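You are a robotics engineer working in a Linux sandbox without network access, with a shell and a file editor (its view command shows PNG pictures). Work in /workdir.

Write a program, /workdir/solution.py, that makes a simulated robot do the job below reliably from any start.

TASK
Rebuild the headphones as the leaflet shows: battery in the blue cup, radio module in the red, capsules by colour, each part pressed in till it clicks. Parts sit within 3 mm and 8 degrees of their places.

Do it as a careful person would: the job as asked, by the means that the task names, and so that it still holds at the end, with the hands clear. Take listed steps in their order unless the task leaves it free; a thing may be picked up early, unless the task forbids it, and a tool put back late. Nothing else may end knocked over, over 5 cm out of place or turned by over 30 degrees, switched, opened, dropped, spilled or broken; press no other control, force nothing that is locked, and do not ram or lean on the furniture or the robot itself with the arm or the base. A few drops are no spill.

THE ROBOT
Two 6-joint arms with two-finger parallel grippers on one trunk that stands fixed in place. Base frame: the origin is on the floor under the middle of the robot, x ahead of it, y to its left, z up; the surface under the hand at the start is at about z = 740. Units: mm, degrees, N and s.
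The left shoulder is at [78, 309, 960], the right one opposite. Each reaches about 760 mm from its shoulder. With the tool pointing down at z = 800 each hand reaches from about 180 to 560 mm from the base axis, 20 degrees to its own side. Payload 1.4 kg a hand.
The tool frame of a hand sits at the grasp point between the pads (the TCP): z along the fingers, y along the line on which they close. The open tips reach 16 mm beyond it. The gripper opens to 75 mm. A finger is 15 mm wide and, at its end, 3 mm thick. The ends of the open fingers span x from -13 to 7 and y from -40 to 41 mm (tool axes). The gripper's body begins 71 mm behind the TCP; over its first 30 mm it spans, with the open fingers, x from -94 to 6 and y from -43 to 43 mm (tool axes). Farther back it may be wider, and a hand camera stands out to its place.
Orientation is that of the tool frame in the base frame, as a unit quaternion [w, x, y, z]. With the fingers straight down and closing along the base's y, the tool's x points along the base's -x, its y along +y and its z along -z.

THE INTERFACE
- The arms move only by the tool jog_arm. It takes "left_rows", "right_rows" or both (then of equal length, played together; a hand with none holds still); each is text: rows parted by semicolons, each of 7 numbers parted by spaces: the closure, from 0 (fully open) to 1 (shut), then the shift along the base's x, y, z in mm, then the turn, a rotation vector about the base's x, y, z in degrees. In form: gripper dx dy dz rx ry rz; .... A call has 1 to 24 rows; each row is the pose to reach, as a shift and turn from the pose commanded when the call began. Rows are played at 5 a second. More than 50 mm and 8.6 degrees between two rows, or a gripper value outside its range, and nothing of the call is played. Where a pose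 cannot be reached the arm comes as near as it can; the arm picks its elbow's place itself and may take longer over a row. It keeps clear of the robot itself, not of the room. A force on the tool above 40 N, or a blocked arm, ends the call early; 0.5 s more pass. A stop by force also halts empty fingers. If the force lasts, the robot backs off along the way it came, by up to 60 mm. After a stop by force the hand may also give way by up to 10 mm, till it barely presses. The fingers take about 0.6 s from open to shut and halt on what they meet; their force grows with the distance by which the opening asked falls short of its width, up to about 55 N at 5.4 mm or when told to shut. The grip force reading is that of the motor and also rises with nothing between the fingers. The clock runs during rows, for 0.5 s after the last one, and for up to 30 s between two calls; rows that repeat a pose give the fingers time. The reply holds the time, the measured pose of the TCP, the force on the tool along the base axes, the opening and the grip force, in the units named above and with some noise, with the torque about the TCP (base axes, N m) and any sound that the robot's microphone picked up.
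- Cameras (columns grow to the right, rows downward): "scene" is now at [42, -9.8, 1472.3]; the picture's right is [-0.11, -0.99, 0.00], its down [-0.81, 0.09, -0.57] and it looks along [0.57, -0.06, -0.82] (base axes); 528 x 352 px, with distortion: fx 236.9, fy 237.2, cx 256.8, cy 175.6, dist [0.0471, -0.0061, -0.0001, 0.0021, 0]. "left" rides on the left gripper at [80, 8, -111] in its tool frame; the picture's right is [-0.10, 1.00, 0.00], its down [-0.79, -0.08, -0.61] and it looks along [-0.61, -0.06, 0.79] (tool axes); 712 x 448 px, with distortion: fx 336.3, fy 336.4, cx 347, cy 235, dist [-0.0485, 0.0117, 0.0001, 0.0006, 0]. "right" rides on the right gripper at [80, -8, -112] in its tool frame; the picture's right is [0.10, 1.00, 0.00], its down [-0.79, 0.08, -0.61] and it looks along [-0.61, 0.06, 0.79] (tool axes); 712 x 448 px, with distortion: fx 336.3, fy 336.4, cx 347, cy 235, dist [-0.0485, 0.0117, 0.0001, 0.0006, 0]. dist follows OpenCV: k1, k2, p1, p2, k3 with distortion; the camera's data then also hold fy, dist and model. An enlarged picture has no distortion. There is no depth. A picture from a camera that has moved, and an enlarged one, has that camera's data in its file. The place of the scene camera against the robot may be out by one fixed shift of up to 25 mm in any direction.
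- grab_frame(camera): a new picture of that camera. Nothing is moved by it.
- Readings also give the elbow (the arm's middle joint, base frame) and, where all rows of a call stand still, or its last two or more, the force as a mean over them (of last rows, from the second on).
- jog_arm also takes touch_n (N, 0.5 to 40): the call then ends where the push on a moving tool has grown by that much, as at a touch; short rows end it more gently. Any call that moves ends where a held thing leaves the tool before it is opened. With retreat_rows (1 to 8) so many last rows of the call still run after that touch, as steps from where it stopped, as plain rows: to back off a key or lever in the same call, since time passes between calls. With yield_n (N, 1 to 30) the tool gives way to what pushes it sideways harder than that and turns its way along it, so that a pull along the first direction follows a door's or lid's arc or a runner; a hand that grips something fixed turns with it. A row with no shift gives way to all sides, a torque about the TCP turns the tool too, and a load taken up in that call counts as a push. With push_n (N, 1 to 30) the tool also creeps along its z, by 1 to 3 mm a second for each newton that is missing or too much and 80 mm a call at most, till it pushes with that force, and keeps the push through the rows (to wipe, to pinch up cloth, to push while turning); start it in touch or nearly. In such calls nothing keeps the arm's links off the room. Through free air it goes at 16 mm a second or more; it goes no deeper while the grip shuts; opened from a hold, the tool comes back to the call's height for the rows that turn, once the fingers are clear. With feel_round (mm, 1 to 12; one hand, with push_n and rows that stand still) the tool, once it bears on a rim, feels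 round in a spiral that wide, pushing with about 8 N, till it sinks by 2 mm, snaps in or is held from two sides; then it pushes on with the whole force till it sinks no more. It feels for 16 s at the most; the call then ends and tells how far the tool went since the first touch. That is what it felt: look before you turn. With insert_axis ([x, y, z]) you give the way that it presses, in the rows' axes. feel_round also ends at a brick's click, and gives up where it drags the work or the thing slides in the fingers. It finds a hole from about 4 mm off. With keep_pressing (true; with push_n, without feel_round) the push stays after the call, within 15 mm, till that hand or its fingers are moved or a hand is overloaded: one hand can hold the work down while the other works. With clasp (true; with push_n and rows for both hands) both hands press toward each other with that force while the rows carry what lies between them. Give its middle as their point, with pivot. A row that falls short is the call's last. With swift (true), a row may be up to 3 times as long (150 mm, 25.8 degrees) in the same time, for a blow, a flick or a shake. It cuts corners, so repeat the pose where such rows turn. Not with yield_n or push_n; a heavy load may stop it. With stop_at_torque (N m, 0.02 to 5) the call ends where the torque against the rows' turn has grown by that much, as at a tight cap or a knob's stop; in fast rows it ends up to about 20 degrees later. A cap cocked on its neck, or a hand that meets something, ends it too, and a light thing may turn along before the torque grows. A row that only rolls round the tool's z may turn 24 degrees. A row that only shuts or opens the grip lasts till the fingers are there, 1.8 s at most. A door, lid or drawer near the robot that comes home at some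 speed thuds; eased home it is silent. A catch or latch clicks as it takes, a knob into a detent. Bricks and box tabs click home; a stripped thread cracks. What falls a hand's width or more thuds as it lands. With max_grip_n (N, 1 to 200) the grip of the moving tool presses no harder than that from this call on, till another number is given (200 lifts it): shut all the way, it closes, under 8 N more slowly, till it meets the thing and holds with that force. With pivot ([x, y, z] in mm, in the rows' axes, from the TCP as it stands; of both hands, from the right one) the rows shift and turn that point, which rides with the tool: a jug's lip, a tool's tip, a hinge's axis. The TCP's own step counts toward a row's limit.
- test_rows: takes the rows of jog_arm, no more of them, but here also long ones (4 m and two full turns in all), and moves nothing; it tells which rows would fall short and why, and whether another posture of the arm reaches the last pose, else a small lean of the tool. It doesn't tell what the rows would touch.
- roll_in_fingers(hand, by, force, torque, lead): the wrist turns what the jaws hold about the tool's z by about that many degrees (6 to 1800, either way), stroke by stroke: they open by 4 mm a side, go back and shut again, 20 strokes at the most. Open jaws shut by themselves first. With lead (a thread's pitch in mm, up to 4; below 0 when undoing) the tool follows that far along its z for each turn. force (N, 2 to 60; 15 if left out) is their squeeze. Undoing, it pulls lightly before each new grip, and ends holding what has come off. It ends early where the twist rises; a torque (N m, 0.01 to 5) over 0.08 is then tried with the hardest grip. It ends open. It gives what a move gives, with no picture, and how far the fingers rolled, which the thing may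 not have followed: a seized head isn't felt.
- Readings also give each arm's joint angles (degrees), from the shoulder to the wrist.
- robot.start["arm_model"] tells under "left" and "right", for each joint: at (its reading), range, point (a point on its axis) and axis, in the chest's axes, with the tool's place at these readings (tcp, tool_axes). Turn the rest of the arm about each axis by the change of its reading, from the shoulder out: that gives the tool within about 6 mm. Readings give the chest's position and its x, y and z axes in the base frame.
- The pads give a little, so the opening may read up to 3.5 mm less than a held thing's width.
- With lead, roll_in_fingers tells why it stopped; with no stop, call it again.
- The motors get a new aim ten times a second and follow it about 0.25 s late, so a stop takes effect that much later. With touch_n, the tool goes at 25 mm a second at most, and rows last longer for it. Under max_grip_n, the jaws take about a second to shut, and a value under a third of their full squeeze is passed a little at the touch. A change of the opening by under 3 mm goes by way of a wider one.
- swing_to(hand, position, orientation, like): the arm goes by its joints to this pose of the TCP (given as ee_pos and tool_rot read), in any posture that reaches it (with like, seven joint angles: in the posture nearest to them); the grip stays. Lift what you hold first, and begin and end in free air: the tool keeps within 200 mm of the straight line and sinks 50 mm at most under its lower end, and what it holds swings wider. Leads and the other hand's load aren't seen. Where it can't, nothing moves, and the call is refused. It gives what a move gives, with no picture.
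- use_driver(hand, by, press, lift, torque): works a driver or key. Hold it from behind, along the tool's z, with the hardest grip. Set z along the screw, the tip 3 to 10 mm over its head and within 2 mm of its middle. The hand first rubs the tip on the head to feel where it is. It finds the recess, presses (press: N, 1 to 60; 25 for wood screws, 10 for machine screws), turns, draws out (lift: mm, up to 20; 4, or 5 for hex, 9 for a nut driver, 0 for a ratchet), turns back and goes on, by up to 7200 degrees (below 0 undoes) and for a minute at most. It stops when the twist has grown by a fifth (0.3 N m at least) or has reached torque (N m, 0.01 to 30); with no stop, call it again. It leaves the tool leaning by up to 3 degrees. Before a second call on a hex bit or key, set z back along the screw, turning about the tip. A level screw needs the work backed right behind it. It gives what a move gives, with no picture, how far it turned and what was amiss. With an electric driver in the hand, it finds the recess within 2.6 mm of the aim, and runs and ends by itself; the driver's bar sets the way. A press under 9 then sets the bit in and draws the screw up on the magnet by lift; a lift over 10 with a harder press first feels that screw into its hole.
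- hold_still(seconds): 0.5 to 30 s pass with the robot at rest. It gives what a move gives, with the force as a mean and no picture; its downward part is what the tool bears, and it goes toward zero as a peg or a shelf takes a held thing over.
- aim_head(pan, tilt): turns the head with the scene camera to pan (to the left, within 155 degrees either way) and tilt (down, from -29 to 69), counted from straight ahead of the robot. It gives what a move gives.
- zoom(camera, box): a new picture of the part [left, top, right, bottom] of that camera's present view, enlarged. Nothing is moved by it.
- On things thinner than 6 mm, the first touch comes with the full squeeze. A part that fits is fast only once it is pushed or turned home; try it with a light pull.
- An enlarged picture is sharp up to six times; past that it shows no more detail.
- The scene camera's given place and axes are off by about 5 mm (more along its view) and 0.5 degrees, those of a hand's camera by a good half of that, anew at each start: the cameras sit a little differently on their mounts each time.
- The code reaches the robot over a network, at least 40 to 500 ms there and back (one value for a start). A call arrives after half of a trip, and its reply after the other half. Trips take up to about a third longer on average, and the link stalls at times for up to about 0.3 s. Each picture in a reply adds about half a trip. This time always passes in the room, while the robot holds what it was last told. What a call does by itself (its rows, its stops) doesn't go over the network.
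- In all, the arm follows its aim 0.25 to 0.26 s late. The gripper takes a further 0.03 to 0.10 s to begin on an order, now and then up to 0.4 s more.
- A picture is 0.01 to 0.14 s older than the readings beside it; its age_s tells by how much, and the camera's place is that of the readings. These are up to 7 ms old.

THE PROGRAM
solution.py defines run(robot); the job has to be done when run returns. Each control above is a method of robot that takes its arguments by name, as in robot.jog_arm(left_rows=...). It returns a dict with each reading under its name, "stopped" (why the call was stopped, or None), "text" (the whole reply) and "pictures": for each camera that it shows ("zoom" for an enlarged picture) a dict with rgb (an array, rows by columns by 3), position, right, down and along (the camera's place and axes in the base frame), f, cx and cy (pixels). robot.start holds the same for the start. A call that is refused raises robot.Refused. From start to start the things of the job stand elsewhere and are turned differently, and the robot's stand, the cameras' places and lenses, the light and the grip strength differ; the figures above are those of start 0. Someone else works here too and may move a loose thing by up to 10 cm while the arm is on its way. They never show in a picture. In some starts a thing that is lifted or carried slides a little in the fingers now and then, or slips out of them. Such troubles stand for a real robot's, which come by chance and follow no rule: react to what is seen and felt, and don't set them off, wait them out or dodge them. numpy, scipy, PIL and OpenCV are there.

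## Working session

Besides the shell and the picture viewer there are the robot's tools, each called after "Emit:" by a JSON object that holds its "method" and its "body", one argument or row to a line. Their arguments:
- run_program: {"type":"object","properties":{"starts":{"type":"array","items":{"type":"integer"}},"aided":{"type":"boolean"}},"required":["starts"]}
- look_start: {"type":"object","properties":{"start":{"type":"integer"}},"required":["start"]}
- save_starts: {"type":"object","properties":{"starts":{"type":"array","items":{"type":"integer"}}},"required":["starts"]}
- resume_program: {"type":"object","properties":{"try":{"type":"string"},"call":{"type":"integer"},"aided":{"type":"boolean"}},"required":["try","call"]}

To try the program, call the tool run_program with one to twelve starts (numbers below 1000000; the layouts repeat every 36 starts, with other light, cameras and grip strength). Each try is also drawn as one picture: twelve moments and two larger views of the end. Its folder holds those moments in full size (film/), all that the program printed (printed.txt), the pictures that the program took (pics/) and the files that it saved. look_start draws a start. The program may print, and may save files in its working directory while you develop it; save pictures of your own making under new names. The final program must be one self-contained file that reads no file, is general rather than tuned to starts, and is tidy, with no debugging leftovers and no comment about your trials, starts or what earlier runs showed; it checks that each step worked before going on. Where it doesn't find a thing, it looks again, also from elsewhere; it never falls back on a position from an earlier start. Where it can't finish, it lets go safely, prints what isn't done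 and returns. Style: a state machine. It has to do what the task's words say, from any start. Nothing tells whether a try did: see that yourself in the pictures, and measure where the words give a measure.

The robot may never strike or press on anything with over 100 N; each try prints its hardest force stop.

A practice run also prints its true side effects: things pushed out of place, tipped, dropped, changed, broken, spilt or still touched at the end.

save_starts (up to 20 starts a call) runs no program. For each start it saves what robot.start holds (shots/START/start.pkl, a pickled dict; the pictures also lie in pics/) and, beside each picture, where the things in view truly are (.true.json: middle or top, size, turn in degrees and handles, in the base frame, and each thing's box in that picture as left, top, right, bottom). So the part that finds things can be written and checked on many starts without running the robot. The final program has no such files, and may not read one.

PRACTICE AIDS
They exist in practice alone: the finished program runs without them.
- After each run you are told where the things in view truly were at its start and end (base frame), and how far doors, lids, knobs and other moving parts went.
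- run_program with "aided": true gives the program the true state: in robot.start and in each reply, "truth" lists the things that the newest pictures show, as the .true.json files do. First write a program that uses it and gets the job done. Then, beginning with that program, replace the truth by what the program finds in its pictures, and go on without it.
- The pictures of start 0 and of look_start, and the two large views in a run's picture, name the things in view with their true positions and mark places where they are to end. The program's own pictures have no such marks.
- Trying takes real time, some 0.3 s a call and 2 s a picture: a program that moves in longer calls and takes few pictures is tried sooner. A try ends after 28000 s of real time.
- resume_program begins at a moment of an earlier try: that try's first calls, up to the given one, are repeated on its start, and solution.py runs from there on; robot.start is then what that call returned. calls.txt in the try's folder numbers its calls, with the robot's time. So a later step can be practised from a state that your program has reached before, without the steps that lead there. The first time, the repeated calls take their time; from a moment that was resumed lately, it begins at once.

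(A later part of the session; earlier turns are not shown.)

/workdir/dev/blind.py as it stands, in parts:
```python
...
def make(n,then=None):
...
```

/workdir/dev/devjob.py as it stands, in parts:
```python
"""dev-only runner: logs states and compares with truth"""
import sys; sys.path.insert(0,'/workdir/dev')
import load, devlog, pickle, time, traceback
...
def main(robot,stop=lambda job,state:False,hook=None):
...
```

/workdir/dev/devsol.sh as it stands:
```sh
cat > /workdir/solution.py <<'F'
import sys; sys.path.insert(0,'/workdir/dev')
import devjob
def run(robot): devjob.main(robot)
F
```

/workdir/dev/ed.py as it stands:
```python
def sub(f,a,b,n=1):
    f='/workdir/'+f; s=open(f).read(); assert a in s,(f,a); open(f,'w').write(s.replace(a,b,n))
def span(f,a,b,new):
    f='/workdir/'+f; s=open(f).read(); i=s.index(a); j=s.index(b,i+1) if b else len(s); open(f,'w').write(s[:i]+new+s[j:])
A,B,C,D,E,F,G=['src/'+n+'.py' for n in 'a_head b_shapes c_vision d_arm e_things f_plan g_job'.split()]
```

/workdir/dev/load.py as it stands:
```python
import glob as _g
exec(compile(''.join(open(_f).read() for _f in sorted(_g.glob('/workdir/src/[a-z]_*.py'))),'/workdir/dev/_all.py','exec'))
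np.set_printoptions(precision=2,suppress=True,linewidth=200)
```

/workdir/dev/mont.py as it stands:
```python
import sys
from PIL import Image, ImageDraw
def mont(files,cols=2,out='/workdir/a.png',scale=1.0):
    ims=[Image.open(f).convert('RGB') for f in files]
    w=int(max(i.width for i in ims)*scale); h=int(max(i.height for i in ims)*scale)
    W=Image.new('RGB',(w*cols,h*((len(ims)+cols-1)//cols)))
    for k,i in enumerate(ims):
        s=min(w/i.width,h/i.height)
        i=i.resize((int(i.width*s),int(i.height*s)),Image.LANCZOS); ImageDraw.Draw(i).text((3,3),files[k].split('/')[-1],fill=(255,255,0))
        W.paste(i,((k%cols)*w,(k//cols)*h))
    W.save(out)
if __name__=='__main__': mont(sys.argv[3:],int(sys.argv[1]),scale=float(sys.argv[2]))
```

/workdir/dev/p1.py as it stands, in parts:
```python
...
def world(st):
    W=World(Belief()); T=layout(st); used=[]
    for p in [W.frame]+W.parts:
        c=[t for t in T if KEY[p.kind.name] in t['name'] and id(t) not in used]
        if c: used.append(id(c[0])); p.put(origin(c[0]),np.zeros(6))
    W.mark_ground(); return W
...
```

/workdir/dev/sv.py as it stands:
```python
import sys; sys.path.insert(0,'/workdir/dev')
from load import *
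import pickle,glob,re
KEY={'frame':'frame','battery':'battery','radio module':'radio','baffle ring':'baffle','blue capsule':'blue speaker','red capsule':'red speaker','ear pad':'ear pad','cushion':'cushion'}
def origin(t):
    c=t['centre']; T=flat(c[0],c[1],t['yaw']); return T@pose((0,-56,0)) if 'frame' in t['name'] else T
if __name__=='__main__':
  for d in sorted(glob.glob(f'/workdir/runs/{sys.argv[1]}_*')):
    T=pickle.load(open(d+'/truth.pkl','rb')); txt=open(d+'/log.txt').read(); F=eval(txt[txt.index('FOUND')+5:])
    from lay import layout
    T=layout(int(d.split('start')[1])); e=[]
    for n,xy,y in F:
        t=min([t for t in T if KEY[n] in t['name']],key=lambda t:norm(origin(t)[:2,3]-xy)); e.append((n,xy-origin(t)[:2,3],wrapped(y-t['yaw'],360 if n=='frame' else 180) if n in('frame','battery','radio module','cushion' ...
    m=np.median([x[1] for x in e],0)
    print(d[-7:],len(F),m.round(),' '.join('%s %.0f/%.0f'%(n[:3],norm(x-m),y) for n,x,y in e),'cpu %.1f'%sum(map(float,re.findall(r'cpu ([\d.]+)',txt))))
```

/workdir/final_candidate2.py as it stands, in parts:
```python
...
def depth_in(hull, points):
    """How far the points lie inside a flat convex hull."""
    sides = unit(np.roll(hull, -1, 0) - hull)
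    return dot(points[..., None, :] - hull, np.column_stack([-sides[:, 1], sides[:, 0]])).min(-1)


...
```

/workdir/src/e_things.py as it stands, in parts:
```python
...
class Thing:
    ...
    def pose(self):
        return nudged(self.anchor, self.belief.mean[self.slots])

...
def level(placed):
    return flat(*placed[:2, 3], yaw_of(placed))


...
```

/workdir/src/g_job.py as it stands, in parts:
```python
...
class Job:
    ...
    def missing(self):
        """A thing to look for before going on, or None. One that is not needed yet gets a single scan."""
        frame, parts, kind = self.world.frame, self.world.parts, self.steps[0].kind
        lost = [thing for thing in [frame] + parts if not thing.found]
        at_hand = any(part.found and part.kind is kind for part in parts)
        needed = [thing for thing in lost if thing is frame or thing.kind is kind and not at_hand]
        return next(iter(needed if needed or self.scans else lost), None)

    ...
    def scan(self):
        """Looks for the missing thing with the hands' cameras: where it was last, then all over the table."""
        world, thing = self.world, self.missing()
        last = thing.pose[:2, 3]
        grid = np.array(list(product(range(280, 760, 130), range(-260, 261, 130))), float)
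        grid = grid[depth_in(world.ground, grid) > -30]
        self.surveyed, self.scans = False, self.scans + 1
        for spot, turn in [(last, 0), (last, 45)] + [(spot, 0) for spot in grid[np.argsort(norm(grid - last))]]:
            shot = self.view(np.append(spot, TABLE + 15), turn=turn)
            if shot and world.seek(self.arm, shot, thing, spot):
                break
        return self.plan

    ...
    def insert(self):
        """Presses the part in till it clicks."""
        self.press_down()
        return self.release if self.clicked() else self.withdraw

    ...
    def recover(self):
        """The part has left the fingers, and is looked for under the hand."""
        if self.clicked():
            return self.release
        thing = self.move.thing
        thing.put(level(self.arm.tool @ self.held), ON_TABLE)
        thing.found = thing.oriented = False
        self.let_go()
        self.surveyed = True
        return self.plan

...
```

```bash
cd /workdir; for s in 63 64 52 49 30 57; do echo "=== $s"; grep -E "STATE (scan|hunt|recover|give_up|put_back|approach|find_slot)|NOTE|search .* True|Trace|Error" runs/038_start$s/log.txt | cut -c1-130 | awk '{k=$1" "$2" "$3" "$4; if(k==p && $1=="search") next; p=k; print}' | grep -v "^    search .* True.*cpu.*XX" | sed -n '11,62p'; done
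```

```text
=== 63
    search blue capsule True at [393.2 207.7 740. ] -8.1 cpu 0.3
    search ear pad True at [ 681.7 -300.9  740. ] -0.3 cpu 0.5
STATE scan real 83
STATE approach real 202 right battery 22 pitch 32 blue 
STATE hunt real 240
    search blue capsule True at [392.9 208.3 740. ] -7.0 cpu 0.3
    search ear pad True at [ 681.3 -300.5  740. ] -14.6 cpu 0.5
STATE scan real 250
STATE approach real 401 right radio module 22 pitch 26 red 
STATE hunt real 448
    search blue capsule True at [393.2 208.3 740. ] -6.4 cpu 0.3
    search ear pad True at [ 681.1 -300.7  740. ] 5.3 cpu 0.5
STATE scan real 460
STATE approach real 620 right baffle ring 27.5 pitch 0 blue 
STATE hunt real 674
    search blue capsule True at [393.2 208.3 740. ] -6.3 cpu 0.3
    search ear pad True at [ 680.9 -300.8  740. ] 6.3 cpu 0.4
STATE scan real 685
STATE approach real 853 right frame 4 pitch 26 None [-46. 143.   0.  -0.  -0. -32.]
STATE approach real 881 right frame 4 pitch 32 None [ -17.   78.    0.   -0.   -0. -100.]
STATE approach real 923 left baffle ring 27.5 pitch 0 red 
    NOTE DROP baffle ring 71 before the seat
    NOTE travel failed [-19.5 -43.7   2.6  -0.2  -0.8   1.2]
STATE recover real 951
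STATE scan real 954
    NOTE lies [496.0, 109.0, 770.0] tilt 41
    NOTE aloft baffle ring True 1.00 103 [493.1 101.6 764.3  -3.6 -40.9   0.6] cpu 0.8
STATE approach real 960 left baffle ring 27.5 pitch 0 red 
    NOTE slid [-0.   0.   0.2  2.1  0.7 -0.1]
STATE hunt real 1017
    search blue capsule True at [391.5 209.5 740. ] -7.1 cpu 0.3
    search ear pad True at [ 680.  -299.2  740. ] 5.4 cpu 0.6
STATE scan real 1027
STATE hunt real 1190
    search blue capsule True at [391.5 209.5 740. ] -2.0 cpu 0.3
    search ear pad True at [ 680.1 -299.3  740. ] 50.6 cpu 0.6
STATE scan real 1201
STATE hunt real 1366
    search blue capsule True at [391.5 209.5 740. ] -4.4 cpu 0.3
    search ear pad True at [ 680.1 -299.2  740. ] 4.1 cpu 0.6
STATE scan real 1376
STATE hunt real 1545
    search blue capsule True at [391.5 209.5 740. ] -7.5 cpu 0.3
    search ear pad True at [ 680.1 -299.2  740. ] 21.0 cpu 0.7
STATE scan real 1555
STATE hunt real 1734
    search blue capsule True at [391.6 209.6 740. ] -7.7 cpu 0.3
    search ear pad True at [ 680.  -299.1  740. ] -8.1 cpu 0.6
STATE scan real 1744
STATE give_up real 1906
=== 64
    search frame True at [597.  136.4 740. ] -179.3 cpu 3.2
    search blue capsule True at [340.6 222.5 740. ] -2.9 cpu 0.3
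    search ear pad True at [584.8 232.2 740. ] 3.0 cpu 0.3
STATE scan real 94
    search blue capsule True at [341.5 222.5 740. ] 0.5 cpu 0.1
STATE approach real 186 left frame 4 pitch 19 None [-151. -120.    0.    0.   -0.   64.]
STATE approach real 218 left battery 22 pitch 0 blue 
STATE hunt real 323
    search ear pad True at [586.  232.1 740. ] 4.7 cpu 0.3
STATE scan real 335
    search ear pad True at [587.5 234.4 740. ] 3.8 cpu 0.2
STATE approach real 354 right radio module 22 pitch 0 red 
    NOTE DROP radio module 94 before the seat
    NOTE travel failed [ 76.2  26.1   0.2   0.6  -0.1 -14.7]
STATE recover real 382
STATE scan real 385
    NOTE lies [291.0, -91.0, 746.0] tilt 0
    search radio module True at [295.5 -89.3 740. ] -87.9 cpu 0.5
STATE approach real 400 right radio module 22 pitch 0 red 
STATE approach real 459 left baffle ring 27.5 pitch 0 blue 
STATE approach real 528 right baffle ring 27.5 pitch 0 red 
STATE approach real 594 left blue capsule 41 pitch 0 blue 
    NOTE DROP blue capsule 84 before the seat
    NOTE travel failed [ 45.1 -58.6   0.1   0.4   0.3  16.6]
STATE recover real 623
STATE scan real 626
    NOTE lies [408.0, 147.0, 748.0] tilt 0
    search blue capsule True at [412.4 147.4 740. ] 39.6 cpu 0.2
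STATE approach real 632 left blue capsule 41 pitch 0 blue 
STATE approach real 690 right red capsule 41 pitch 0 red 
STATE approach real 756 left ear pad 20.2 pitch 0 blue 
STATE approach real 819 right ear pad 20.2 pitch 0 red 
STATE find_slot real 872
STATE approach real 885 right cushion 22.8 pitch 32  
    NOTE DROP cushion 115 before the seat
    NOTE travel failed [106.2 -31.9 -34.8  -0.1   0.2  42.8]
STATE recover real 925
STATE scan real 928
    NOTE lies [482.0, 11.0, 776.0] tilt 90
    NOTE aloft cushion True 0.64 46 [491.7  20.2 765.   -4.3  18.1  40.8] cpu 3.3
STATE find_slot real 937
STATE hunt real 945
STATE scan real 960
    NOTE aloft cushion True 0.67 48 [473.8  13.  788.9  -0.9  27.3  11.8] cpu 3.3
STATE hunt real 984
STATE scan real 1001
    NOTE aloft cushion True 0.71 51 [476.3  26.  794.4  43.4 -19.7 107.9] cpu 3.3
STATE hunt real 1090
STATE scan real 1106
    NOTE aloft cushion True 0.56 40 [479.4  21.9 785.3  46.  -31.2 102.1] cpu 3.6
STATE hunt real 1192
STATE scan real 1209
=== 52
    search blue capsule True at [366.1 290.5 740. ] 0.1 cpu 0.3
    search ear pad True at [630.6 317.2 740. ] -2.4 cpu 0.3
STATE scan real 104
    search blue capsule True at [366.9 290.8 740. ] 0.2 cpu 0.2
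STATE approach real 254 left battery 22 pitch 32 blue 
STATE hunt real 297
    search ear pad True at [630.4 317.5 740. ] -0.8 cpu 0.3
STATE scan real 308
    search ear pad True at [631.  317.9 740. ] 1.0 cpu 0.2
STATE approach real 365 left radio module 22 pitch 10 red 
    NOTE DROP radio module 80 before the seat
    NOTE travel failed [ 30.5  59.4   0.4  -0.7   0.6 -11.8]
STATE recover real 388
STATE scan real 391
    NOTE lies [411.0, 110.0, 746.0] tilt 180
    search radio module True at [415.2 109.4 740. ] -1.2 cpu 0.5
STATE approach real 399 left radio module 22 pitch 10 red 
STATE put_back real 541
STATE approach real 564 left radio module 34 pitch 10 red 
STATE put_back real 710
STATE approach real 735 left radio module 34 pitch 10 red 
STATE put_back real 878
STATE approach real 902 left radio module 22 pitch 10 red 
STATE put_back real 1042
STATE approach real 1058 left radio module 34 pitch 0 red 
STATE put_back real 1205
STATE approach real 1230 left radio module 34 pitch 0 red 
STATE put_back real 1388
STATE give_up real 1422
=== 49
    search baffle ring True at [486.  253.9 740. ] -0.3 cpu 0.2
    search ear pad True at [684.4 211.8 740. ] 5.1 cpu 0.3
STATE scan real 95
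    search baffle ring True at [486.7 254.6 740. ] 0.1 cpu 0.1
STATE approach real 163 left battery 34 pitch 26 blue 
    search battery True at [530.4 137.3 740. ] 0.1 cpu 0.6
STATE approach real 170 left battery 34 pitch 26 blue 
    NOTE DROP battery 48 before the seat
    NOTE travel failed [ 15.4 -45.8   4.6   0.4  -0.5  45.9]
STATE recover real 190
STATE scan real 193
    NOTE lies [540.0, 112.0, 746.0] tilt 0
    search battery True at [544.7 113.5 740. ] 33.3 cpu 0.6
STATE approach real 197 left battery 34 pitch 26 blue 
STATE hunt real 239
    search ear pad True at [684.7 212.  740. ] 4.4 cpu 0.3
STATE scan real 249
    search ear pad True at [686.2 213.8 740. ] -0.2 cpu 0.5
STATE approach real 330 right radio module 34 pitch 26 red 
STATE approach real 383 left baffle ring 27.5 pitch 26 blue 
    NOTE DROP baffle ring 87 before the seat
    NOTE travel failed [ 13.8 -49.2   1.   -0.1  -0.   -7.6]
STATE recover real 407
STATE scan real 409
    NOTE lies [527.0, 163.0, 748.0] tilt 0
    search baffle ring True at [531.4 164.7 740. ] -21.0 cpu 0.0
STATE approach real 415 left baffle ring 27.5 pitch 26 blue 
STATE approach real 465 right baffle ring 27.5 pitch 26 red 
STATE approach real 524 left blue capsule 41 pitch 26 blue 
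    NOTE DROP blue capsule 84 before the seat
    NOTE travel failed [54.9  3.6  2.4  0.2 -0.6 10.1]
STATE recover real 551
STATE scan real 553
    NOTE lies [474.0, 108.0, 748.0] tilt 180
    search blue capsule True at [473.9 109.8 740. ] 16.2 cpu 0.3
STATE approach real 560 left blue capsule 41 pitch 26 blue 
STATE approach real 577 left blue capsule 41 pitch 26 blue 
STATE hunt real 583
STATE scan real 593
STATE hunt real 730
    search blue capsule True at [494.7  36.6 740. ] 33.1 cpu 0.4
STATE approach real 741 left blue capsule 41 pitch 26 blue 
STATE scan real 751
STATE hunt real 924
STATE approach real 936 left blue capsule 41 pitch 26 blue 
STATE scan real 945
STATE hunt real 1104
STATE scan real 1113
STATE give_up real 1299
=== 30
    search radio module True at [337.7 -92.7 740. ] -48.3 cpu 0.8
    search ear pad True at [ 623.1 -113.   740. ] -3.7 cpu 0.3
STATE scan real 105
    search radio module True at [338.  -94.3 740. ] -48.9 cpu 0.6
STATE approach real 118 left battery 22 pitch 10 blue 
STATE hunt real 171
    search ear pad True at [ 623.2 -113.2  740. ] -3.8 cpu 0.3
STATE scan real 181
    search ear pad True at [ 621.  -112.4  740. ] 2.7 cpu 0.3
STATE approach real 190 left radio module 22 pitch 26 red 
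STATE approach real 233 left baffle ring 27.5 pitch 0 blue 
STATE approach real 278 left baffle ring 27.5 pitch 26 red 
STATE approach real 329 left blue capsule 41 pitch 0 blue 
STATE approach real 380 left red capsule 41 pitch 26 red 
STATE approach real 426 left ear pad 20.2 pitch 32 blue 
    NOTE DROP ear pad 63 before the seat
    NOTE travel failed [-28.2 -43.2  10.   -1.3  -1.1 -14.2]
STATE recover real 449
STATE scan real 451
    NOTE lies [616.0, 244.0, 753.0] tilt 0
    search ear pad True at [616.  241.7 740. ] -52.6 cpu 0.1
STATE approach real 456 left ear pad 20.2 pitch 0 blue 
STATE approach real 517 right ear pad 20.2 pitch 32 red 
STATE find_slot real 573
STATE approach real 591 left frame 20.2 pitch 0 None [-36.  22.   0.   0.  -0.  90.]
STATE approach real 633 left cushion 22.8 pitch 0  
=== 57
    search red capsule True at [ 348.8 -266.6  740. ] -1.0 cpu 0.3
    search ear pad True at [611.8 161.4 740. ] -0.2 cpu 0.3
STATE scan real 100
    search red capsule True at [ 347.5 -266.2  740. ] 1.8 cpu 0.2
STATE approach real 219 left battery 34 pitch 32 blue 
    NOTE DROP battery 130 before the seat
    NOTE travel failed [-37.4 -82.1   8.7   0.3  -1.7  59.3]
STATE recover real 241
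STATE scan real 243
    NOTE lies [552.0, 67.0, 746.0] tilt 0
    search battery True at [554.   66.9 740. ] 30.1 cpu 0.5
STATE approach real 247 left battery 34 pitch 26 blue 
STATE hunt real 285
    search ear pad True at [613.2 162.  740. ] 11.0 cpu 0.3
STATE scan real 295
    search ear pad True at [613.5 162.2 740. ] 2.4 cpu 0.5
STATE approach real 305 right radio module 22 pitch 10 red 
STATE approach real 353 left baffle ring 27.5 pitch 26 blue 
    NOTE DROP baffle ring 123 before the seat
    NOTE travel failed [  43.6 -101.4    0.2   -0.3    0.1  -18. ]
STATE recover real 382
STATE scan real 384
    NOTE lies [458.0, 113.0, 748.0] tilt 0
    search baffle ring True at [458.7 111.5 740. ] -8.8 cpu 0.0
STATE approach real 389 left baffle ring 27.5 pitch 26 blue 
STATE approach real 433 right baffle ring 27.5 pitch 0 red 
STATE approach real 495 right blue capsule 41 pitch 19 blue 
STATE approach real 543 right red capsule 41 pitch 0 red 
    search red capsule True at [ 362.4 -313.7  740. ] 0.7 cpu 0.1
STATE approach real 550 right red capsule 41 pitch 0 red 
STATE approach real 597 left ear pad 20.2 pitch 26 blue 
    NOTE DROP ear pad 100 before the seat
    NOTE travel failed [-48.4 -66.5   8.1  -0.8  -1.  -12.3]
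STATE recover real 627
STATE scan real 629
    NOTE lies [571.0, 112.0, 753.0] tilt 0
    search ear pad True at [572.8 113.  740. ] -13.4 cpu 0.1
STATE approach real 634 left ear pad 20.2 pitch 26 blue 
STATE approach real 688 right ear pad 20.2 pitch 0 red 
STATE find_slot real 751
STATE approach real 761 right frame 20.2 pitch 10 None [ -9. -26.   0.  -0.   0. -99.]
STATE approach real 807 right cushion 22.8 pitch 10  
```

```bash
cd /workdir/dev; cat > /tmp/e5.py <<'EOF'
import sys; sys.path.insert(0,'/workdir/dev')
from ed import *
sub(G,"""        last = thing.pose[:2, 3]
        grid = np.array(list(product(range(280, 760, 130), range(-260, 261, 130))), float)
        grid = grid[depth_in(world.ground, grid) > -30]
""","""        last = thing.pose[:2, 3]
        limits = zip(world.ground.min(0) - (20, 0), world.ground.max(0) - (30, 0))
        grid = np.array(list(product(*(np.linspace(low, high, int((high - low) / 150) + 2) for low, high in limits))))
""")
sub(G,"""        thing = self.move.thing
        thing.put(level(self.arm.tool @ self.held), ON_TABLE)
""","""        thing = self.move.thing
        print(f"The {thing.kind.name} has left the fingers and is looked for.")
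        thing.put(level(self.arm.tool @ self.held), ON_TABLE)
""")
EOF
python3 /tmp/e5.py; cd ..; awk 'length>120 {print FILENAME": "FNR}' src/*.py
cat > solution.py <<'F'
import sys; sys.path.insert(0,'/workdir/dev')
import devjob, blind
def stop(job,state):
    if state.__name__=='approach':
        job.scans=0; job.n=getattr(job,'n',0)+1
        if job.n>3 or not job.missing(): return True
        job.move=None
    return False
def hook(L,job):
    blind.make(2)(L,job)
    def approach(): return job.plan
    job.approach=approach
def run(robot): devjob.main(robot,stop=stop,hook=hook)
F
python3 - <<'EOF'
import itertools
for s in (61,71):
    L=[l.split() for l in open(f'/workdir/runs/037_start{s}/calls.txt')]
    o=''
    for k,g in itertools.groupby(L,key=lambda l:l[3]):
        g=list(g); ab={'jog_arm':'j','grab_frame':'G','zoom':'z','hold_still':'h','aim_head':'A'}.get(k,k)
        o+=f'\n[{g[0][0]} SURVEY] ' if k=='zoom' and len(g)>=4 else ab+(str(len(g)) if len(g)>1 else '')
    print(s,o.replace('hG',' '))
EOF
```

```text
61 Aj2G
[5 SURVEY] j2 j2 j3 j5 j j2 j5 j j4 j2 j3 j9 j4 j j3 j2 j11 j2G
[106 SURVEY] j2 j j3 j2 j2 j23 j5 j j3 j3 j4 j2 j11 j5 j j3 j2 j10 j3G
[233 SURVEY] j2 j j3 j2 j j2 j9 j2 j j3 j2 j j11 j3 j j3 j3 j4 j11 j5 j j3 j2 j2 j12 j5 j j3 j2 j2 j10 j4 j j3 j2 j j12 j2 zj5 j j6 j5 j j3 j3 j j j j3 j j j21 j2
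71 Aj2G
[5 SURVEY] j2 j2 j2 j5 j2 j2 j5 j j4 j2 j j10 j4 j j3 j2 j j10 j4 j j4 j2 j j3 j10 j4 j j3 j2 j2 j9 j5 j j3 j2 j j11 j5 j j3 j2 j4 j j17 j4 j j5 j2 j2 j10 j4 j j3 j2 j2 j9 j4 zj4 j j7 j4 j j4 j3 j3 j20 j3
```

Emit:
{"method": "run_program", "body": {
  "starts": [63,62,66,68],
  "aided": true
}}

```text
start 63: the program ran to its end; ended at 150 s after 74 calls; force stops 0; side effects: none; picture: runs/039_start63/film.png
truly, at the start (base frame, mm): bare headphone frame middle [568.0, -96.0, 753.0], turned -8.0 degrees; headphone battery middle [512.0, 119.0, 746.0], turned -126.0 degrees; radio module middle [401.0, -186.0, 746.0], turned 110.0 degrees; baffle ring middle [513.0, 207.0, 748.0], turned 98.0 degrees; blue speaker capsule middle [399.0, 215.0, 748.0], turned -74.0 degrees; ear pad middle [662.0, 152.0, 753.0], turned 111.0 degrees; baffle ring middle [540.0, -280.0, 748.0], turned 25.0 degrees; red speaker capsule middle [407.0, -263.0, 748.0], turned -101.0 degrees; ear pad middle [689.0, -291.0, 753.0], turned 147.0 degrees; headband cushion middle [419.0, -70.0, 753.0], turned -86.0 degrees; brown carton right bottom flap middle [460.0, 610.0, 744.0], turned to -0.0 degrees (shut 90.0, open 0.0); blue tape gun middle [564.0, 399.0, 769.0], turned 10.0 degrees; brown carton back bottom flap middle [456.0, 640.0, 751.0], turned to 0.0 degrees (shut 90.0, open 0.0); wheelhouse middle [530.0, -495.0, 755.0], turned -105.0 degrees; brown carton back wall middle [540.0, 640.0, 751.0], turned to 178.0 degrees (shut 90.0, open 0.0)
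truly, at the end (base frame, mm): bare headphone frame middle [568.0, -96.0, 753.0], turned -8.0 degrees; radio module middle [401.0, -186.0, 746.0], turned 110.0 degrees; baffle ring middle [513.0, 207.0, 748.0], turned 98.0 degrees; blue speaker capsule middle [399.0, 215.0, 748.0], turned -74.0 degrees; ear pad middle [662.0, 152.0, 753.0], turned 111.0 degrees; baffle ring middle [540.0, -280.0, 748.0], turned 25.0 degrees; red speaker capsule middle [407.0, -263.0, 748.0], turned -101.0 degrees; ear pad middle [689.0, -291.0, 753.0], turned 147.0 degrees; headband cushion middle [419.0, -70.0, 753.0], turned -86.0 degrees; wheelhouse middle [530.0, -495.0, 755.0], turned -105.0 degrees; wheelhouse roof middle [545.0, -422.0, 751.0], turned -70.0 degrees; blue tape gun middle [564.0, 399.0, 769.0], turned 10.0 degrees; model sea base middle [572.0, -720.0, 756.0], turned -90.0 degrees
truly, parts that move: brown carton right bottom flap turns from 90 (shut) to 0 (open) degrees: -0 at the start, -0 to -0 on the way, -0 at the end; brown carton back bottom flap turns from 90 (shut) to 0 (open) degrees: 0 at the start, 0 to 0 on the way, 0 at the end; brown carton back wall turns from 90 (shut) to 0 (open) degrees: 178 at the start, 178 to 178 on the way, 178 at the end; brown carton front bottom flap turns from 90 (shut) to 0 (open) degrees: 0 at the start, 0 to 0 on the way, 0 at the end; brown carton left bottom flap turns from 90 (shut) to 0 (open) degrees: 0 at the start, 0 to 0 on the way, 0 at the end; brown carton right wall turns from 90 (shut) to 0 (open) degrees: 2 at the start, 2 to 2 on the way, 2 at the end
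Traceback (most recent call last):
  File "/workdir/dev/devjob.py", line 47, in main
    L.p('STATE',state.__name__,'real %.0f'%(time.time()-t0),*((m.side,m.thing.kind.name,m.width,'pitch %.0f'%(np.degrees(np.arccos(-m.hold[2,2]))*(1 if m.hold[2,0]<=1e-6 else -1)),m.step and m.step.cup,'' if m.step else gap(m.thing.pose,m.goal).round()) if state.__name__=='approach' else ()))
                                                               ^^^^^^
AttributeError: 'NoneType' object has no attribute 'side'

start 62: the program ran to its end; ended at 182 s after 89 calls; force stops 0; side effects: none; picture: runs/039_start62/film.png
truly, at the start (base frame, mm): bare headphone frame middle [471.0, -9.0, 753.0], turned -98.0 degrees; headphone battery middle [287.0, 36.0, 746.0], turned 42.0 degrees; radio module middle [290.0, -113.0, 746.0], turned -173.0 degrees; baffle ring middle [381.0, 228.0, 748.0], turned -1.0 degrees; blue speaker capsule middle [261.0, 183.0, 748.0], turned -104.0 degrees; ear pad middle [507.0, 222.0, 753.0], turned -50.0 degrees; baffle ring middle [389.0, -321.0, 748.0], turned 90.0 degrees; red speaker capsule middle [322.0, -185.0, 748.0], turned -22.0 degrees; ear pad middle [522.0, -250.0, 753.0], turned 106.0 degrees; headband cushion middle [277.0, -41.0, 753.0], turned -96.0 degrees; wheelhouse roof middle [395.0, -422.0, 751.0], turned -70.0 degrees; wheelhouse middle [380.0, -495.0, 755.0], turned -105.0 degrees; deckhouse middle [525.0, -465.0, 755.0], turned -28.0 degrees; blue tape gun middle [414.0, 399.0, 769.0], turned 10.0 degrees
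truly, at the end (base frame, mm): bare headphone frame middle [471.0, -9.0, 753.0], turned -98.0 degrees; headphone battery middle [287.0, 36.0, 746.0], turned 42.0 degrees; radio module middle [290.0, -113.0, 746.0], turned -173.0 degrees; baffle ring middle [381.0, 228.0, 748.0], turned -1.0 degrees; blue speaker capsule middle [261.0, 183.0, 748.0], turned -104.0 degrees; ear pad middle [507.0, 222.0, 753.0], turned -50.0 degrees; baffle ring middle [389.0, -321.0, 748.0], turned 90.0 degrees; red speaker capsule middle [322.0, -185.0, 748.0], turned -22.0 degrees; ear pad middle [522.0, -250.0, 753.0], turned 106.0 degrees; headband cushion middle [277.0, -41.0, 753.0], turned -96.0 degrees; brown carton right bottom flap middle [310.0, 610.0, 744.0], turned to -0.0 degrees (shut 90.0, open 0.0); brown carton back bottom flap middle [306.0, 640.0, 751.0], turned to 0.0 degrees (shut 90.0, open 0.0); brown carton right wall middle [390.0, 610.0, 744.0], turned to 2.0 degrees (shut 90.0, open 0.0); brown carton back wall middle [390.0, 640.0, 751.0], turned to 178.0 degrees (shut 90.0, open 0.0); blue tape gun middle [414.0, 399.0, 769.0], turned 10.0 degrees; wheelhouse roof middle [395.0, -422.0, 751.0], turned -70.0 degrees
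truly, parts that move: brown carton back bottom flap turns from 90 (shut) to 0 (open) degrees: 0 at the start, 0 to 0 on the way, 0 at the end; brown carton right wall turns from 90 (shut) to 0 (open) degrees: 2 at the start, 2 to 2 on the way, 2 at the end; brown carton back wall turns from 90 (shut) to 0 (open) degrees: 178 at the start, 178 to 178 on the way, 178 at the end; brown carton right bottom flap turns from 90 (shut) to 0 (open) degrees: -0 at the start, -0 to -0 on the way, -0 at the end; brown carton back top flap turns from 90 (shut) to 0 (open) degrees: 0 at the start, 0 to 0 on the way, 0 at the end
Traceback (most recent call last):
  File "/workdir/dev/devjob.py", line 47, in main
    L.p('STATE',state.__name__,'real %.0f'%(time.time()-t0),*((m.side,m.thing.kind.name,m.width,'pitch %.0f'%(np.degrees(np.arccos(-m.hold[2,2]))*(1 if m.hold[2,0]<=1e-6 else -1)),m.step and m.step.cup,'' if m.step else gap(m.thing.pose,m.goal).round()) if state.__name__=='approach' else ()))
                                                               ^^^^^^
AttributeError: 'NoneType' object has no attribute 'side'

start 66: the program ran to its end; ended at 103 s after 47 calls; force stops 0; side effects: none; picture: runs/039_start66/film.png
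truly, at the start (base frame, mm): bare headphone frame middle [592.0, 115.0, 753.0], turned -85.0 degrees; headphone battery middle [327.0, 273.0, 746.0], turned -136.0 degrees; radio module middle [341.0, -92.0, 746.0], turned -49.0 degrees; baffle ring middle [417.0, 234.0, 748.0], turned -79.0 degrees; blue speaker capsule middle [365.0, 342.0, 748.0], turned -115.0 degrees; ear pad middle [664.0, 376.0, 753.0], turned -155.0 degrees; baffle ring middle [505.0, -63.0, 748.0], turned 178.0 degrees; red speaker capsule middle [422.0, 7.0, 748.0], turned -94.0 degrees; ear pad middle [625.0, -111.0, 753.0], turned -89.0 degrees; headband cushion middle [483.0, 368.0, 753.0], turned 45.0 degrees; wheelhouse roof middle [495.0, -272.0, 751.0], turned -70.0 degrees; blue tape gun middle [514.0, 549.0, 769.0], turned 10.0 degrees; wheelhouse middle [480.0, -345.0, 755.0], turned -105.0 degrees
truly, at the end (base frame, mm): bare headphone frame middle [592.0, 115.0, 753.0], turned -85.0 degrees; headphone battery middle [327.0, 273.0, 746.0], turned -136.0 degrees; radio module middle [341.0, -92.0, 746.0], turned -49.0 degrees; baffle ring middle [417.0, 234.0, 748.0], turned -79.0 degrees; blue speaker capsule middle [365.0, 342.0, 748.0], turned -115.0 degrees; baffle ring middle [505.0, -63.0, 748.0], turned 178.0 degrees; red speaker capsule middle [422.0, 7.0, 748.0], turned -94.0 degrees; ear pad middle [625.0, -111.0, 753.0], turned -89.0 degrees; model sea base middle [522.0, -570.0, 756.0], turned -90.0 degrees; wheelhouse middle [480.0, -345.0, 755.0], turned -105.0 degrees; wheelhouse roof middle [495.0, -272.0, 751.0], turned -70.0 degrees; headphone leaflet middle [831.0, 41.0, 873.0], turned -91.0 degrees; deckhouse middle [625.0, -315.0, 755.0], turned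 -28.0 degrees
truly, parts that move: brown carton right top flap turns from 90 (shut) to 0 (open) degrees: -0 at the start, -0 to -0 on the way, -0 at the end; brown carton back bottom flap turns from 90 (shut) to 0 (open) degrees: 0 at the start, 0 to 0 on the way, 0 at the end; brown carton back wall turns from 90 (shut) to 0 (open) degrees: 178 at the start, 178 to 178 on the way, 178 at the end; brown carton right bottom flap turns from 90 (shut) to 0 (open) degrees: -0 at the start, -0 to -0 on the way, -0 at the end
Traceback (most recent call last):
  File "/workdir/dev/devjob.py", line 47, in main
    L.p('STATE',state.__name__,'real %.0f'%(time.time()-t0),*((m.side,m.thing.kind.name,m.width,'pitch %.0f'%(np.degrees(np.arccos(-m.hold[2,2]))*(1 if m.hold[2,0]<=1e-6 else -1)),m.step and m.step.cup,'' if m.step else gap(m.thing.pose,m.goal).round()) if state.__name__=='approach' else ()))
                                                               ^^^^^^
AttributeError: 'NoneType' object has no attribute 'side'

start 68: the program ran to its end; ended at 138 s after 65 calls; force stops 0; side effects: none; picture: runs/039_start68/film.png
truly, at the start (base frame, mm): bare headphone frame middle [643.0, 1.0, 753.0], turned -92.0 degrees; headphone battery middle [486.0, 12.0, 746.0], turned -125.0 degrees; radio module middle [499.0, -71.0, 746.0], turned -126.0 degrees; baffle ring middle [497.0, 218.0, 748.0], turned 61.0 degrees; blue speaker capsule middle [384.0, 202.0, 748.0], turned 138.0 degrees; ear pad middle [684.0, 196.0, 753.0], turned -155.0 degrees; baffle ring middle [533.0, -210.0, 748.0], turned 84.0 degrees; red speaker capsule middle [444.0, -253.0, 748.0], turned 94.0 degrees; ear pad middle [673.0, -200.0, 753.0], turned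 -118.0 degrees; headband cushion middle [464.0, 78.0, 753.0], turned 174.0 degrees; wheelhouse middle [530.0, -445.0, 755.0], turned -105.0 degrees; model sea base middle [572.0, -670.0, 756.0], turned -90.0 degrees; wheelhouse roof middle [545.0, -372.0, 751.0], turned -70.0 degrees; deckhouse middle [675.0, -415.0, 755.0], turned -28.0 degrees
truly, at the end (base frame, mm): bare headphone frame middle [643.0, 1.0, 753.0], turned -92.0 degrees; headphone battery middle [486.0, 12.0, 746.0], turned -125.0 degrees; radio module middle [499.0, -71.0, 746.0], turned -126.0 degrees; baffle ring middle [497.0, 218.0, 748.0], turned 61.0 degrees; blue speaker capsule middle [384.0, 202.0, 748.0], turned 138.0 degrees; ear pad middle [684.0, 196.0, 753.0], turned -155.0 degrees; baffle ring middle [533.0, -210.0, 748.0], turned 84.0 degrees; red speaker capsule middle [444.0, -253.0, 748.0], turned 94.0 degrees; ear pad middle [673.0, -200.0, 753.0], turned -118.0 degrees; headband cushion middle [464.0, 78.0, 753.0], turned 174.0 degrees; wheelhouse roof middle [545.0, -372.0, 751.0], turned -70.0 degrees; brown carton back bottom flap middle [456.0, 690.0, 751.0], turned to 0.0 degrees (shut 90.0, open 0.0); wheelhouse middle [530.0, -445.0, 755.0], turned -105.0 degrees; brown carton right wall middle [540.0, 660.0, 744.0], turned to 2.0 degrees (shut 90.0, open 0.0); blue tape gun middle [564.0, 449.0, 769.0], turned 10.0 degrees; brown carton back wall middle [540.0, 690.0, 751.0], turned to 178.0 degrees (shut 90.0, open 0.0)
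truly, parts that move: brown carton back bottom flap turns from 90 (shut) to 0 (open) degrees: 0 at the start, 0 to 0 on the way, 0 at the end; brown carton right wall turns from 90 (shut) to 0 (open) degrees: 2 at the start, 2 to 2 on the way, 2 at the end; brown carton back wall turns from 90 (shut) to 0 (open) degrees: 178 at the start, 178 to 178 on the way, 178 at the end; brown carton left bottom flap turns from 90 (shut) to 0 (open) degrees: 0 at the start, 0 to 0 on the way, 0 at the end; brown carton back top flap turns from 90 (shut) to 0 (open) degrees: 0 at the start, 0 to 0 on the way, 0 at the end
Traceback (most recent call last):
  File "/workdir/dev/devjob.py", line 47, in main
    L.p('STATE',state.__name__,'real %.0f'%(time.time()-t0),*((m.side,m.thing.kind.name,m.width,'pitch %.0f'%(np.degrees(np.arccos(-m.hold[2,2]))*(1 if m.hold[2,0]<=1e-6 else -1)),m.step and m.step.cup,'' if m.step else gap(m.thing.pose,m.goal).round()) if state.__name__=='approach' else ()))
                                                               ^^^^^^
AttributeError: 'NoneType' object has no attribute 'side'
```

```bash
cd /workdir; for s in 63 62 66 68; do echo "=== $s"; grep -E "NOTE|STATE (scan|hunt)" runs/039_start$s/log.txt | cut -c1-150; sed -n '/STATE scan/,$p' runs/039_start$s/log.txt | grep -E "search .* True|grab_frame" | cut -c1-100 | tr '\n' ';'; echo; done; ls runs/037_start61/pics/*.png | sed 's/.*\///' | tr '\n' ' ' | cut -c1-900
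```

```text
=== 63
    NOTE blind [('ear pad', array([ 687., -306.])), ('blue capsule', array([396., 201.]))]
STATE hunt real 81
STATE scan real 91
  #46 grab_frame left;  #50 grab_frame left;  #56 grab_frame right;  #59 grab_frame right;  #65 grab_frame left;  #68 grab_frame left;  #71 grab_frame left;  #74 grab_frame left;    search blue capsule True at [393.7 207.5 740. ] -2.2 cpu 0.2;
=== 62
    NOTE blind [('baffle ring', array([ 390., -314.])), ('ear pad', array([505., 230.]))]
STATE hunt real 83
STATE scan real 93
  #44 grab_frame left;  #47 grab_frame left;  #54 grab_frame right;  #61 grab_frame left;  #64 grab_frame left;  #68 grab_frame left;  #73 grab_frame right;  #76 grab_frame right;  #81 grab_frame left;  #84 grab_frame left;  #89 grab_frame right;    search baffle ring True at [ 389.3 -318.4  740. ] -0.1 cpu 0.1;
=== 66
    NOTE blind [('ear pad', array([ 636., -117.])), ('radio module', array([350., -99.]))]
STATE hunt real 94
STATE scan real 108
  #47 grab_frame left;    search radio module True at [339.6 -96.5 740. ] -48.6 cpu 0.8;
=== 68
    NOTE blind [('red capsule', array([ 441., -250.])), ('ear pad', array([681., 200.]))]
STATE hunt real 96
STATE scan real 109
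  #49 grab_frame left;  #52 grab_frame left;  #56 grab_frame left;  #59 grab_frame left;  #65 grab_frame right;    search red capsule True at [ 442.2 -253.9  740. ] 1.9 cpu 0.2;
000_left.png 000_right.png 000_scene.png 005_scene.png 006_zoom.png 007_zoom.png 008_zoom.png 009_zoom.png 014_left.png 019_left.png 025_left.png 034_right.png 038_right.png 043_right.png 052_left.png 056_left.png 063_left.png 068_left.png 074_left.png 087_left.png 095_right.png 098_right.png 104_right.png 108_right.png 123_right.png 127_scene.png 128_zoom.png 129_zoom.png 130_zoom.png 131_zoom.png 136_right.png 139_right.png 145_right.png 149_right.png 154_right.png 182_right.png 190_left.png 193_left.png 198_left.png 204_left.png 210_left.png 214_left.png 228_left.png 236_right.png 239_right.png 245_right.png 249_right.png 262_right.png 266_scene.png 267_zoom.png 268_zoom.png 269_zoom.png 270_zoom.png 274_right.png 277_right.png 282_right.png 287_right.png 290_right.png 294_right.png 306_right.png 310_right.png 313_right.png 319_right.png 323_right.png 326_right.png 340_right.png 345_l
```

View /workdir/runs/037_start61/film.png

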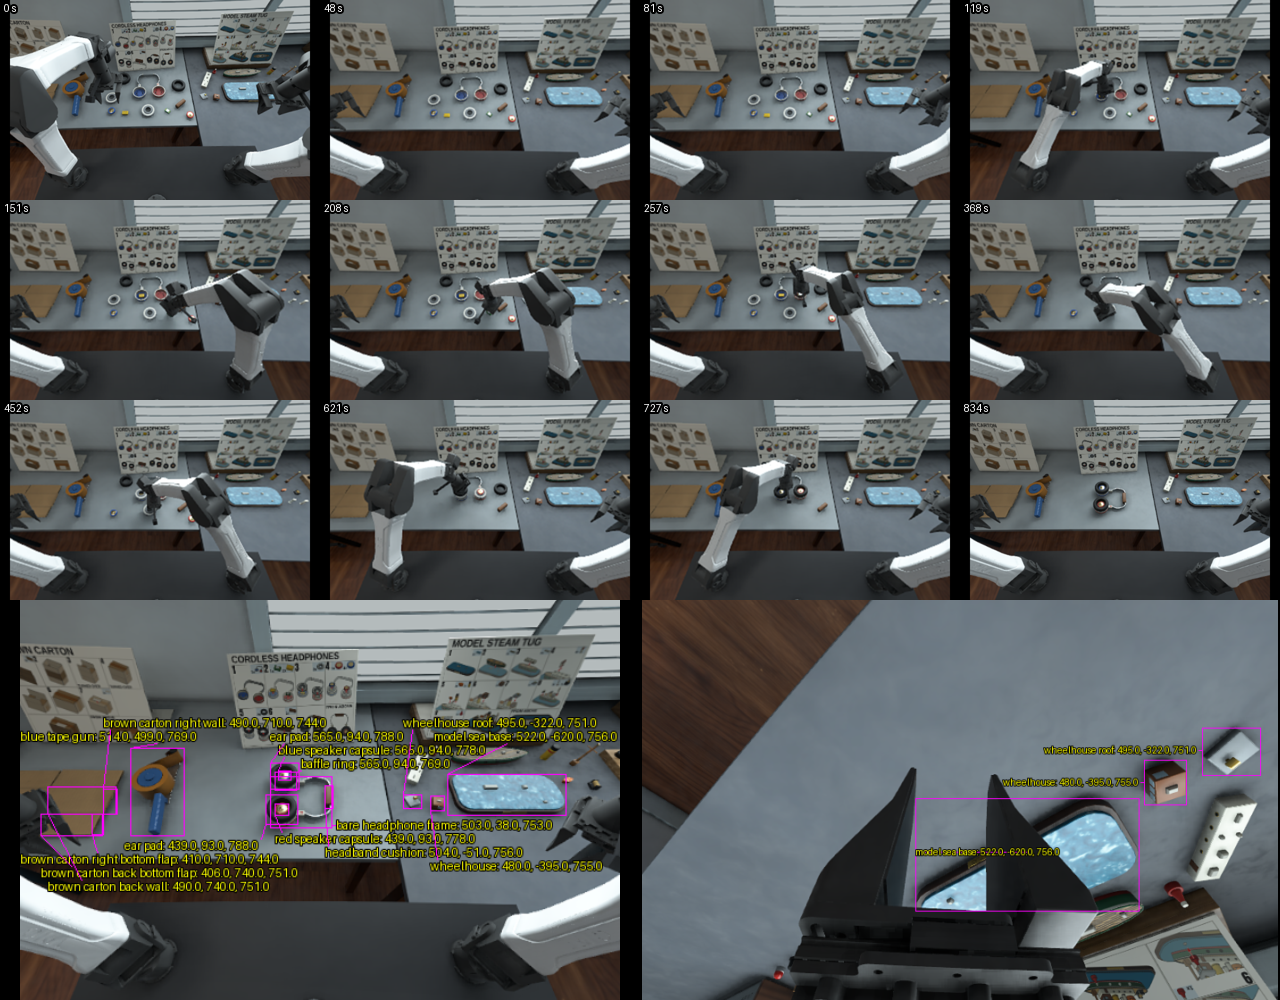

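```bash
cd /workdir; d=runs/037_start61/pics; python3 dev/mont.py 3 0.6 $d/104_right.png $d/108_right.png $d/123_right.png $d/136_right.png $d/154_right.png $d/182_right.png $d/245_right.png $d/249_right.png $d/262_right.png
```

```text
(no output)
```

View /workdir/a.png

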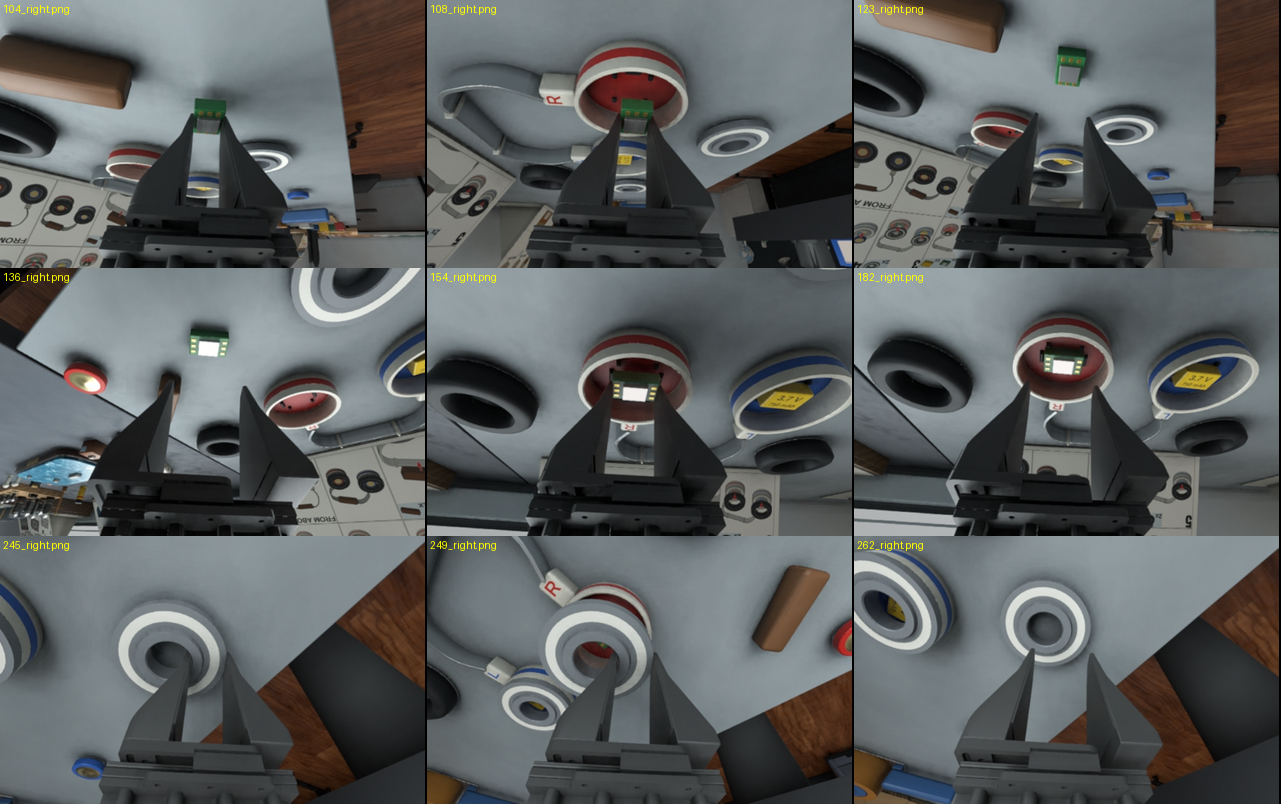

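```bash
cd /workdir; rm -rf src_bak9; cp -r src src_bak9; bash dev/devsol.sh; cat solution.py; python3 -c "
print([(n,n%36) for n in (61,5003,5006,5009,5012,5015,5018,5021,5024,5027,5031,5035)])"
```

```text
import sys; sys.path.insert(0,'/workdir/dev')
import devjob
def run(robot): devjob.main(robot)
[(61, 25), (5003, 35), (5006, 2), (5009, 5), (5012, 8), (5015, 11), (5018, 14), (5021, 17), (5024, 20), (5027, 23), (5031, 27), (5035, 31)]
```

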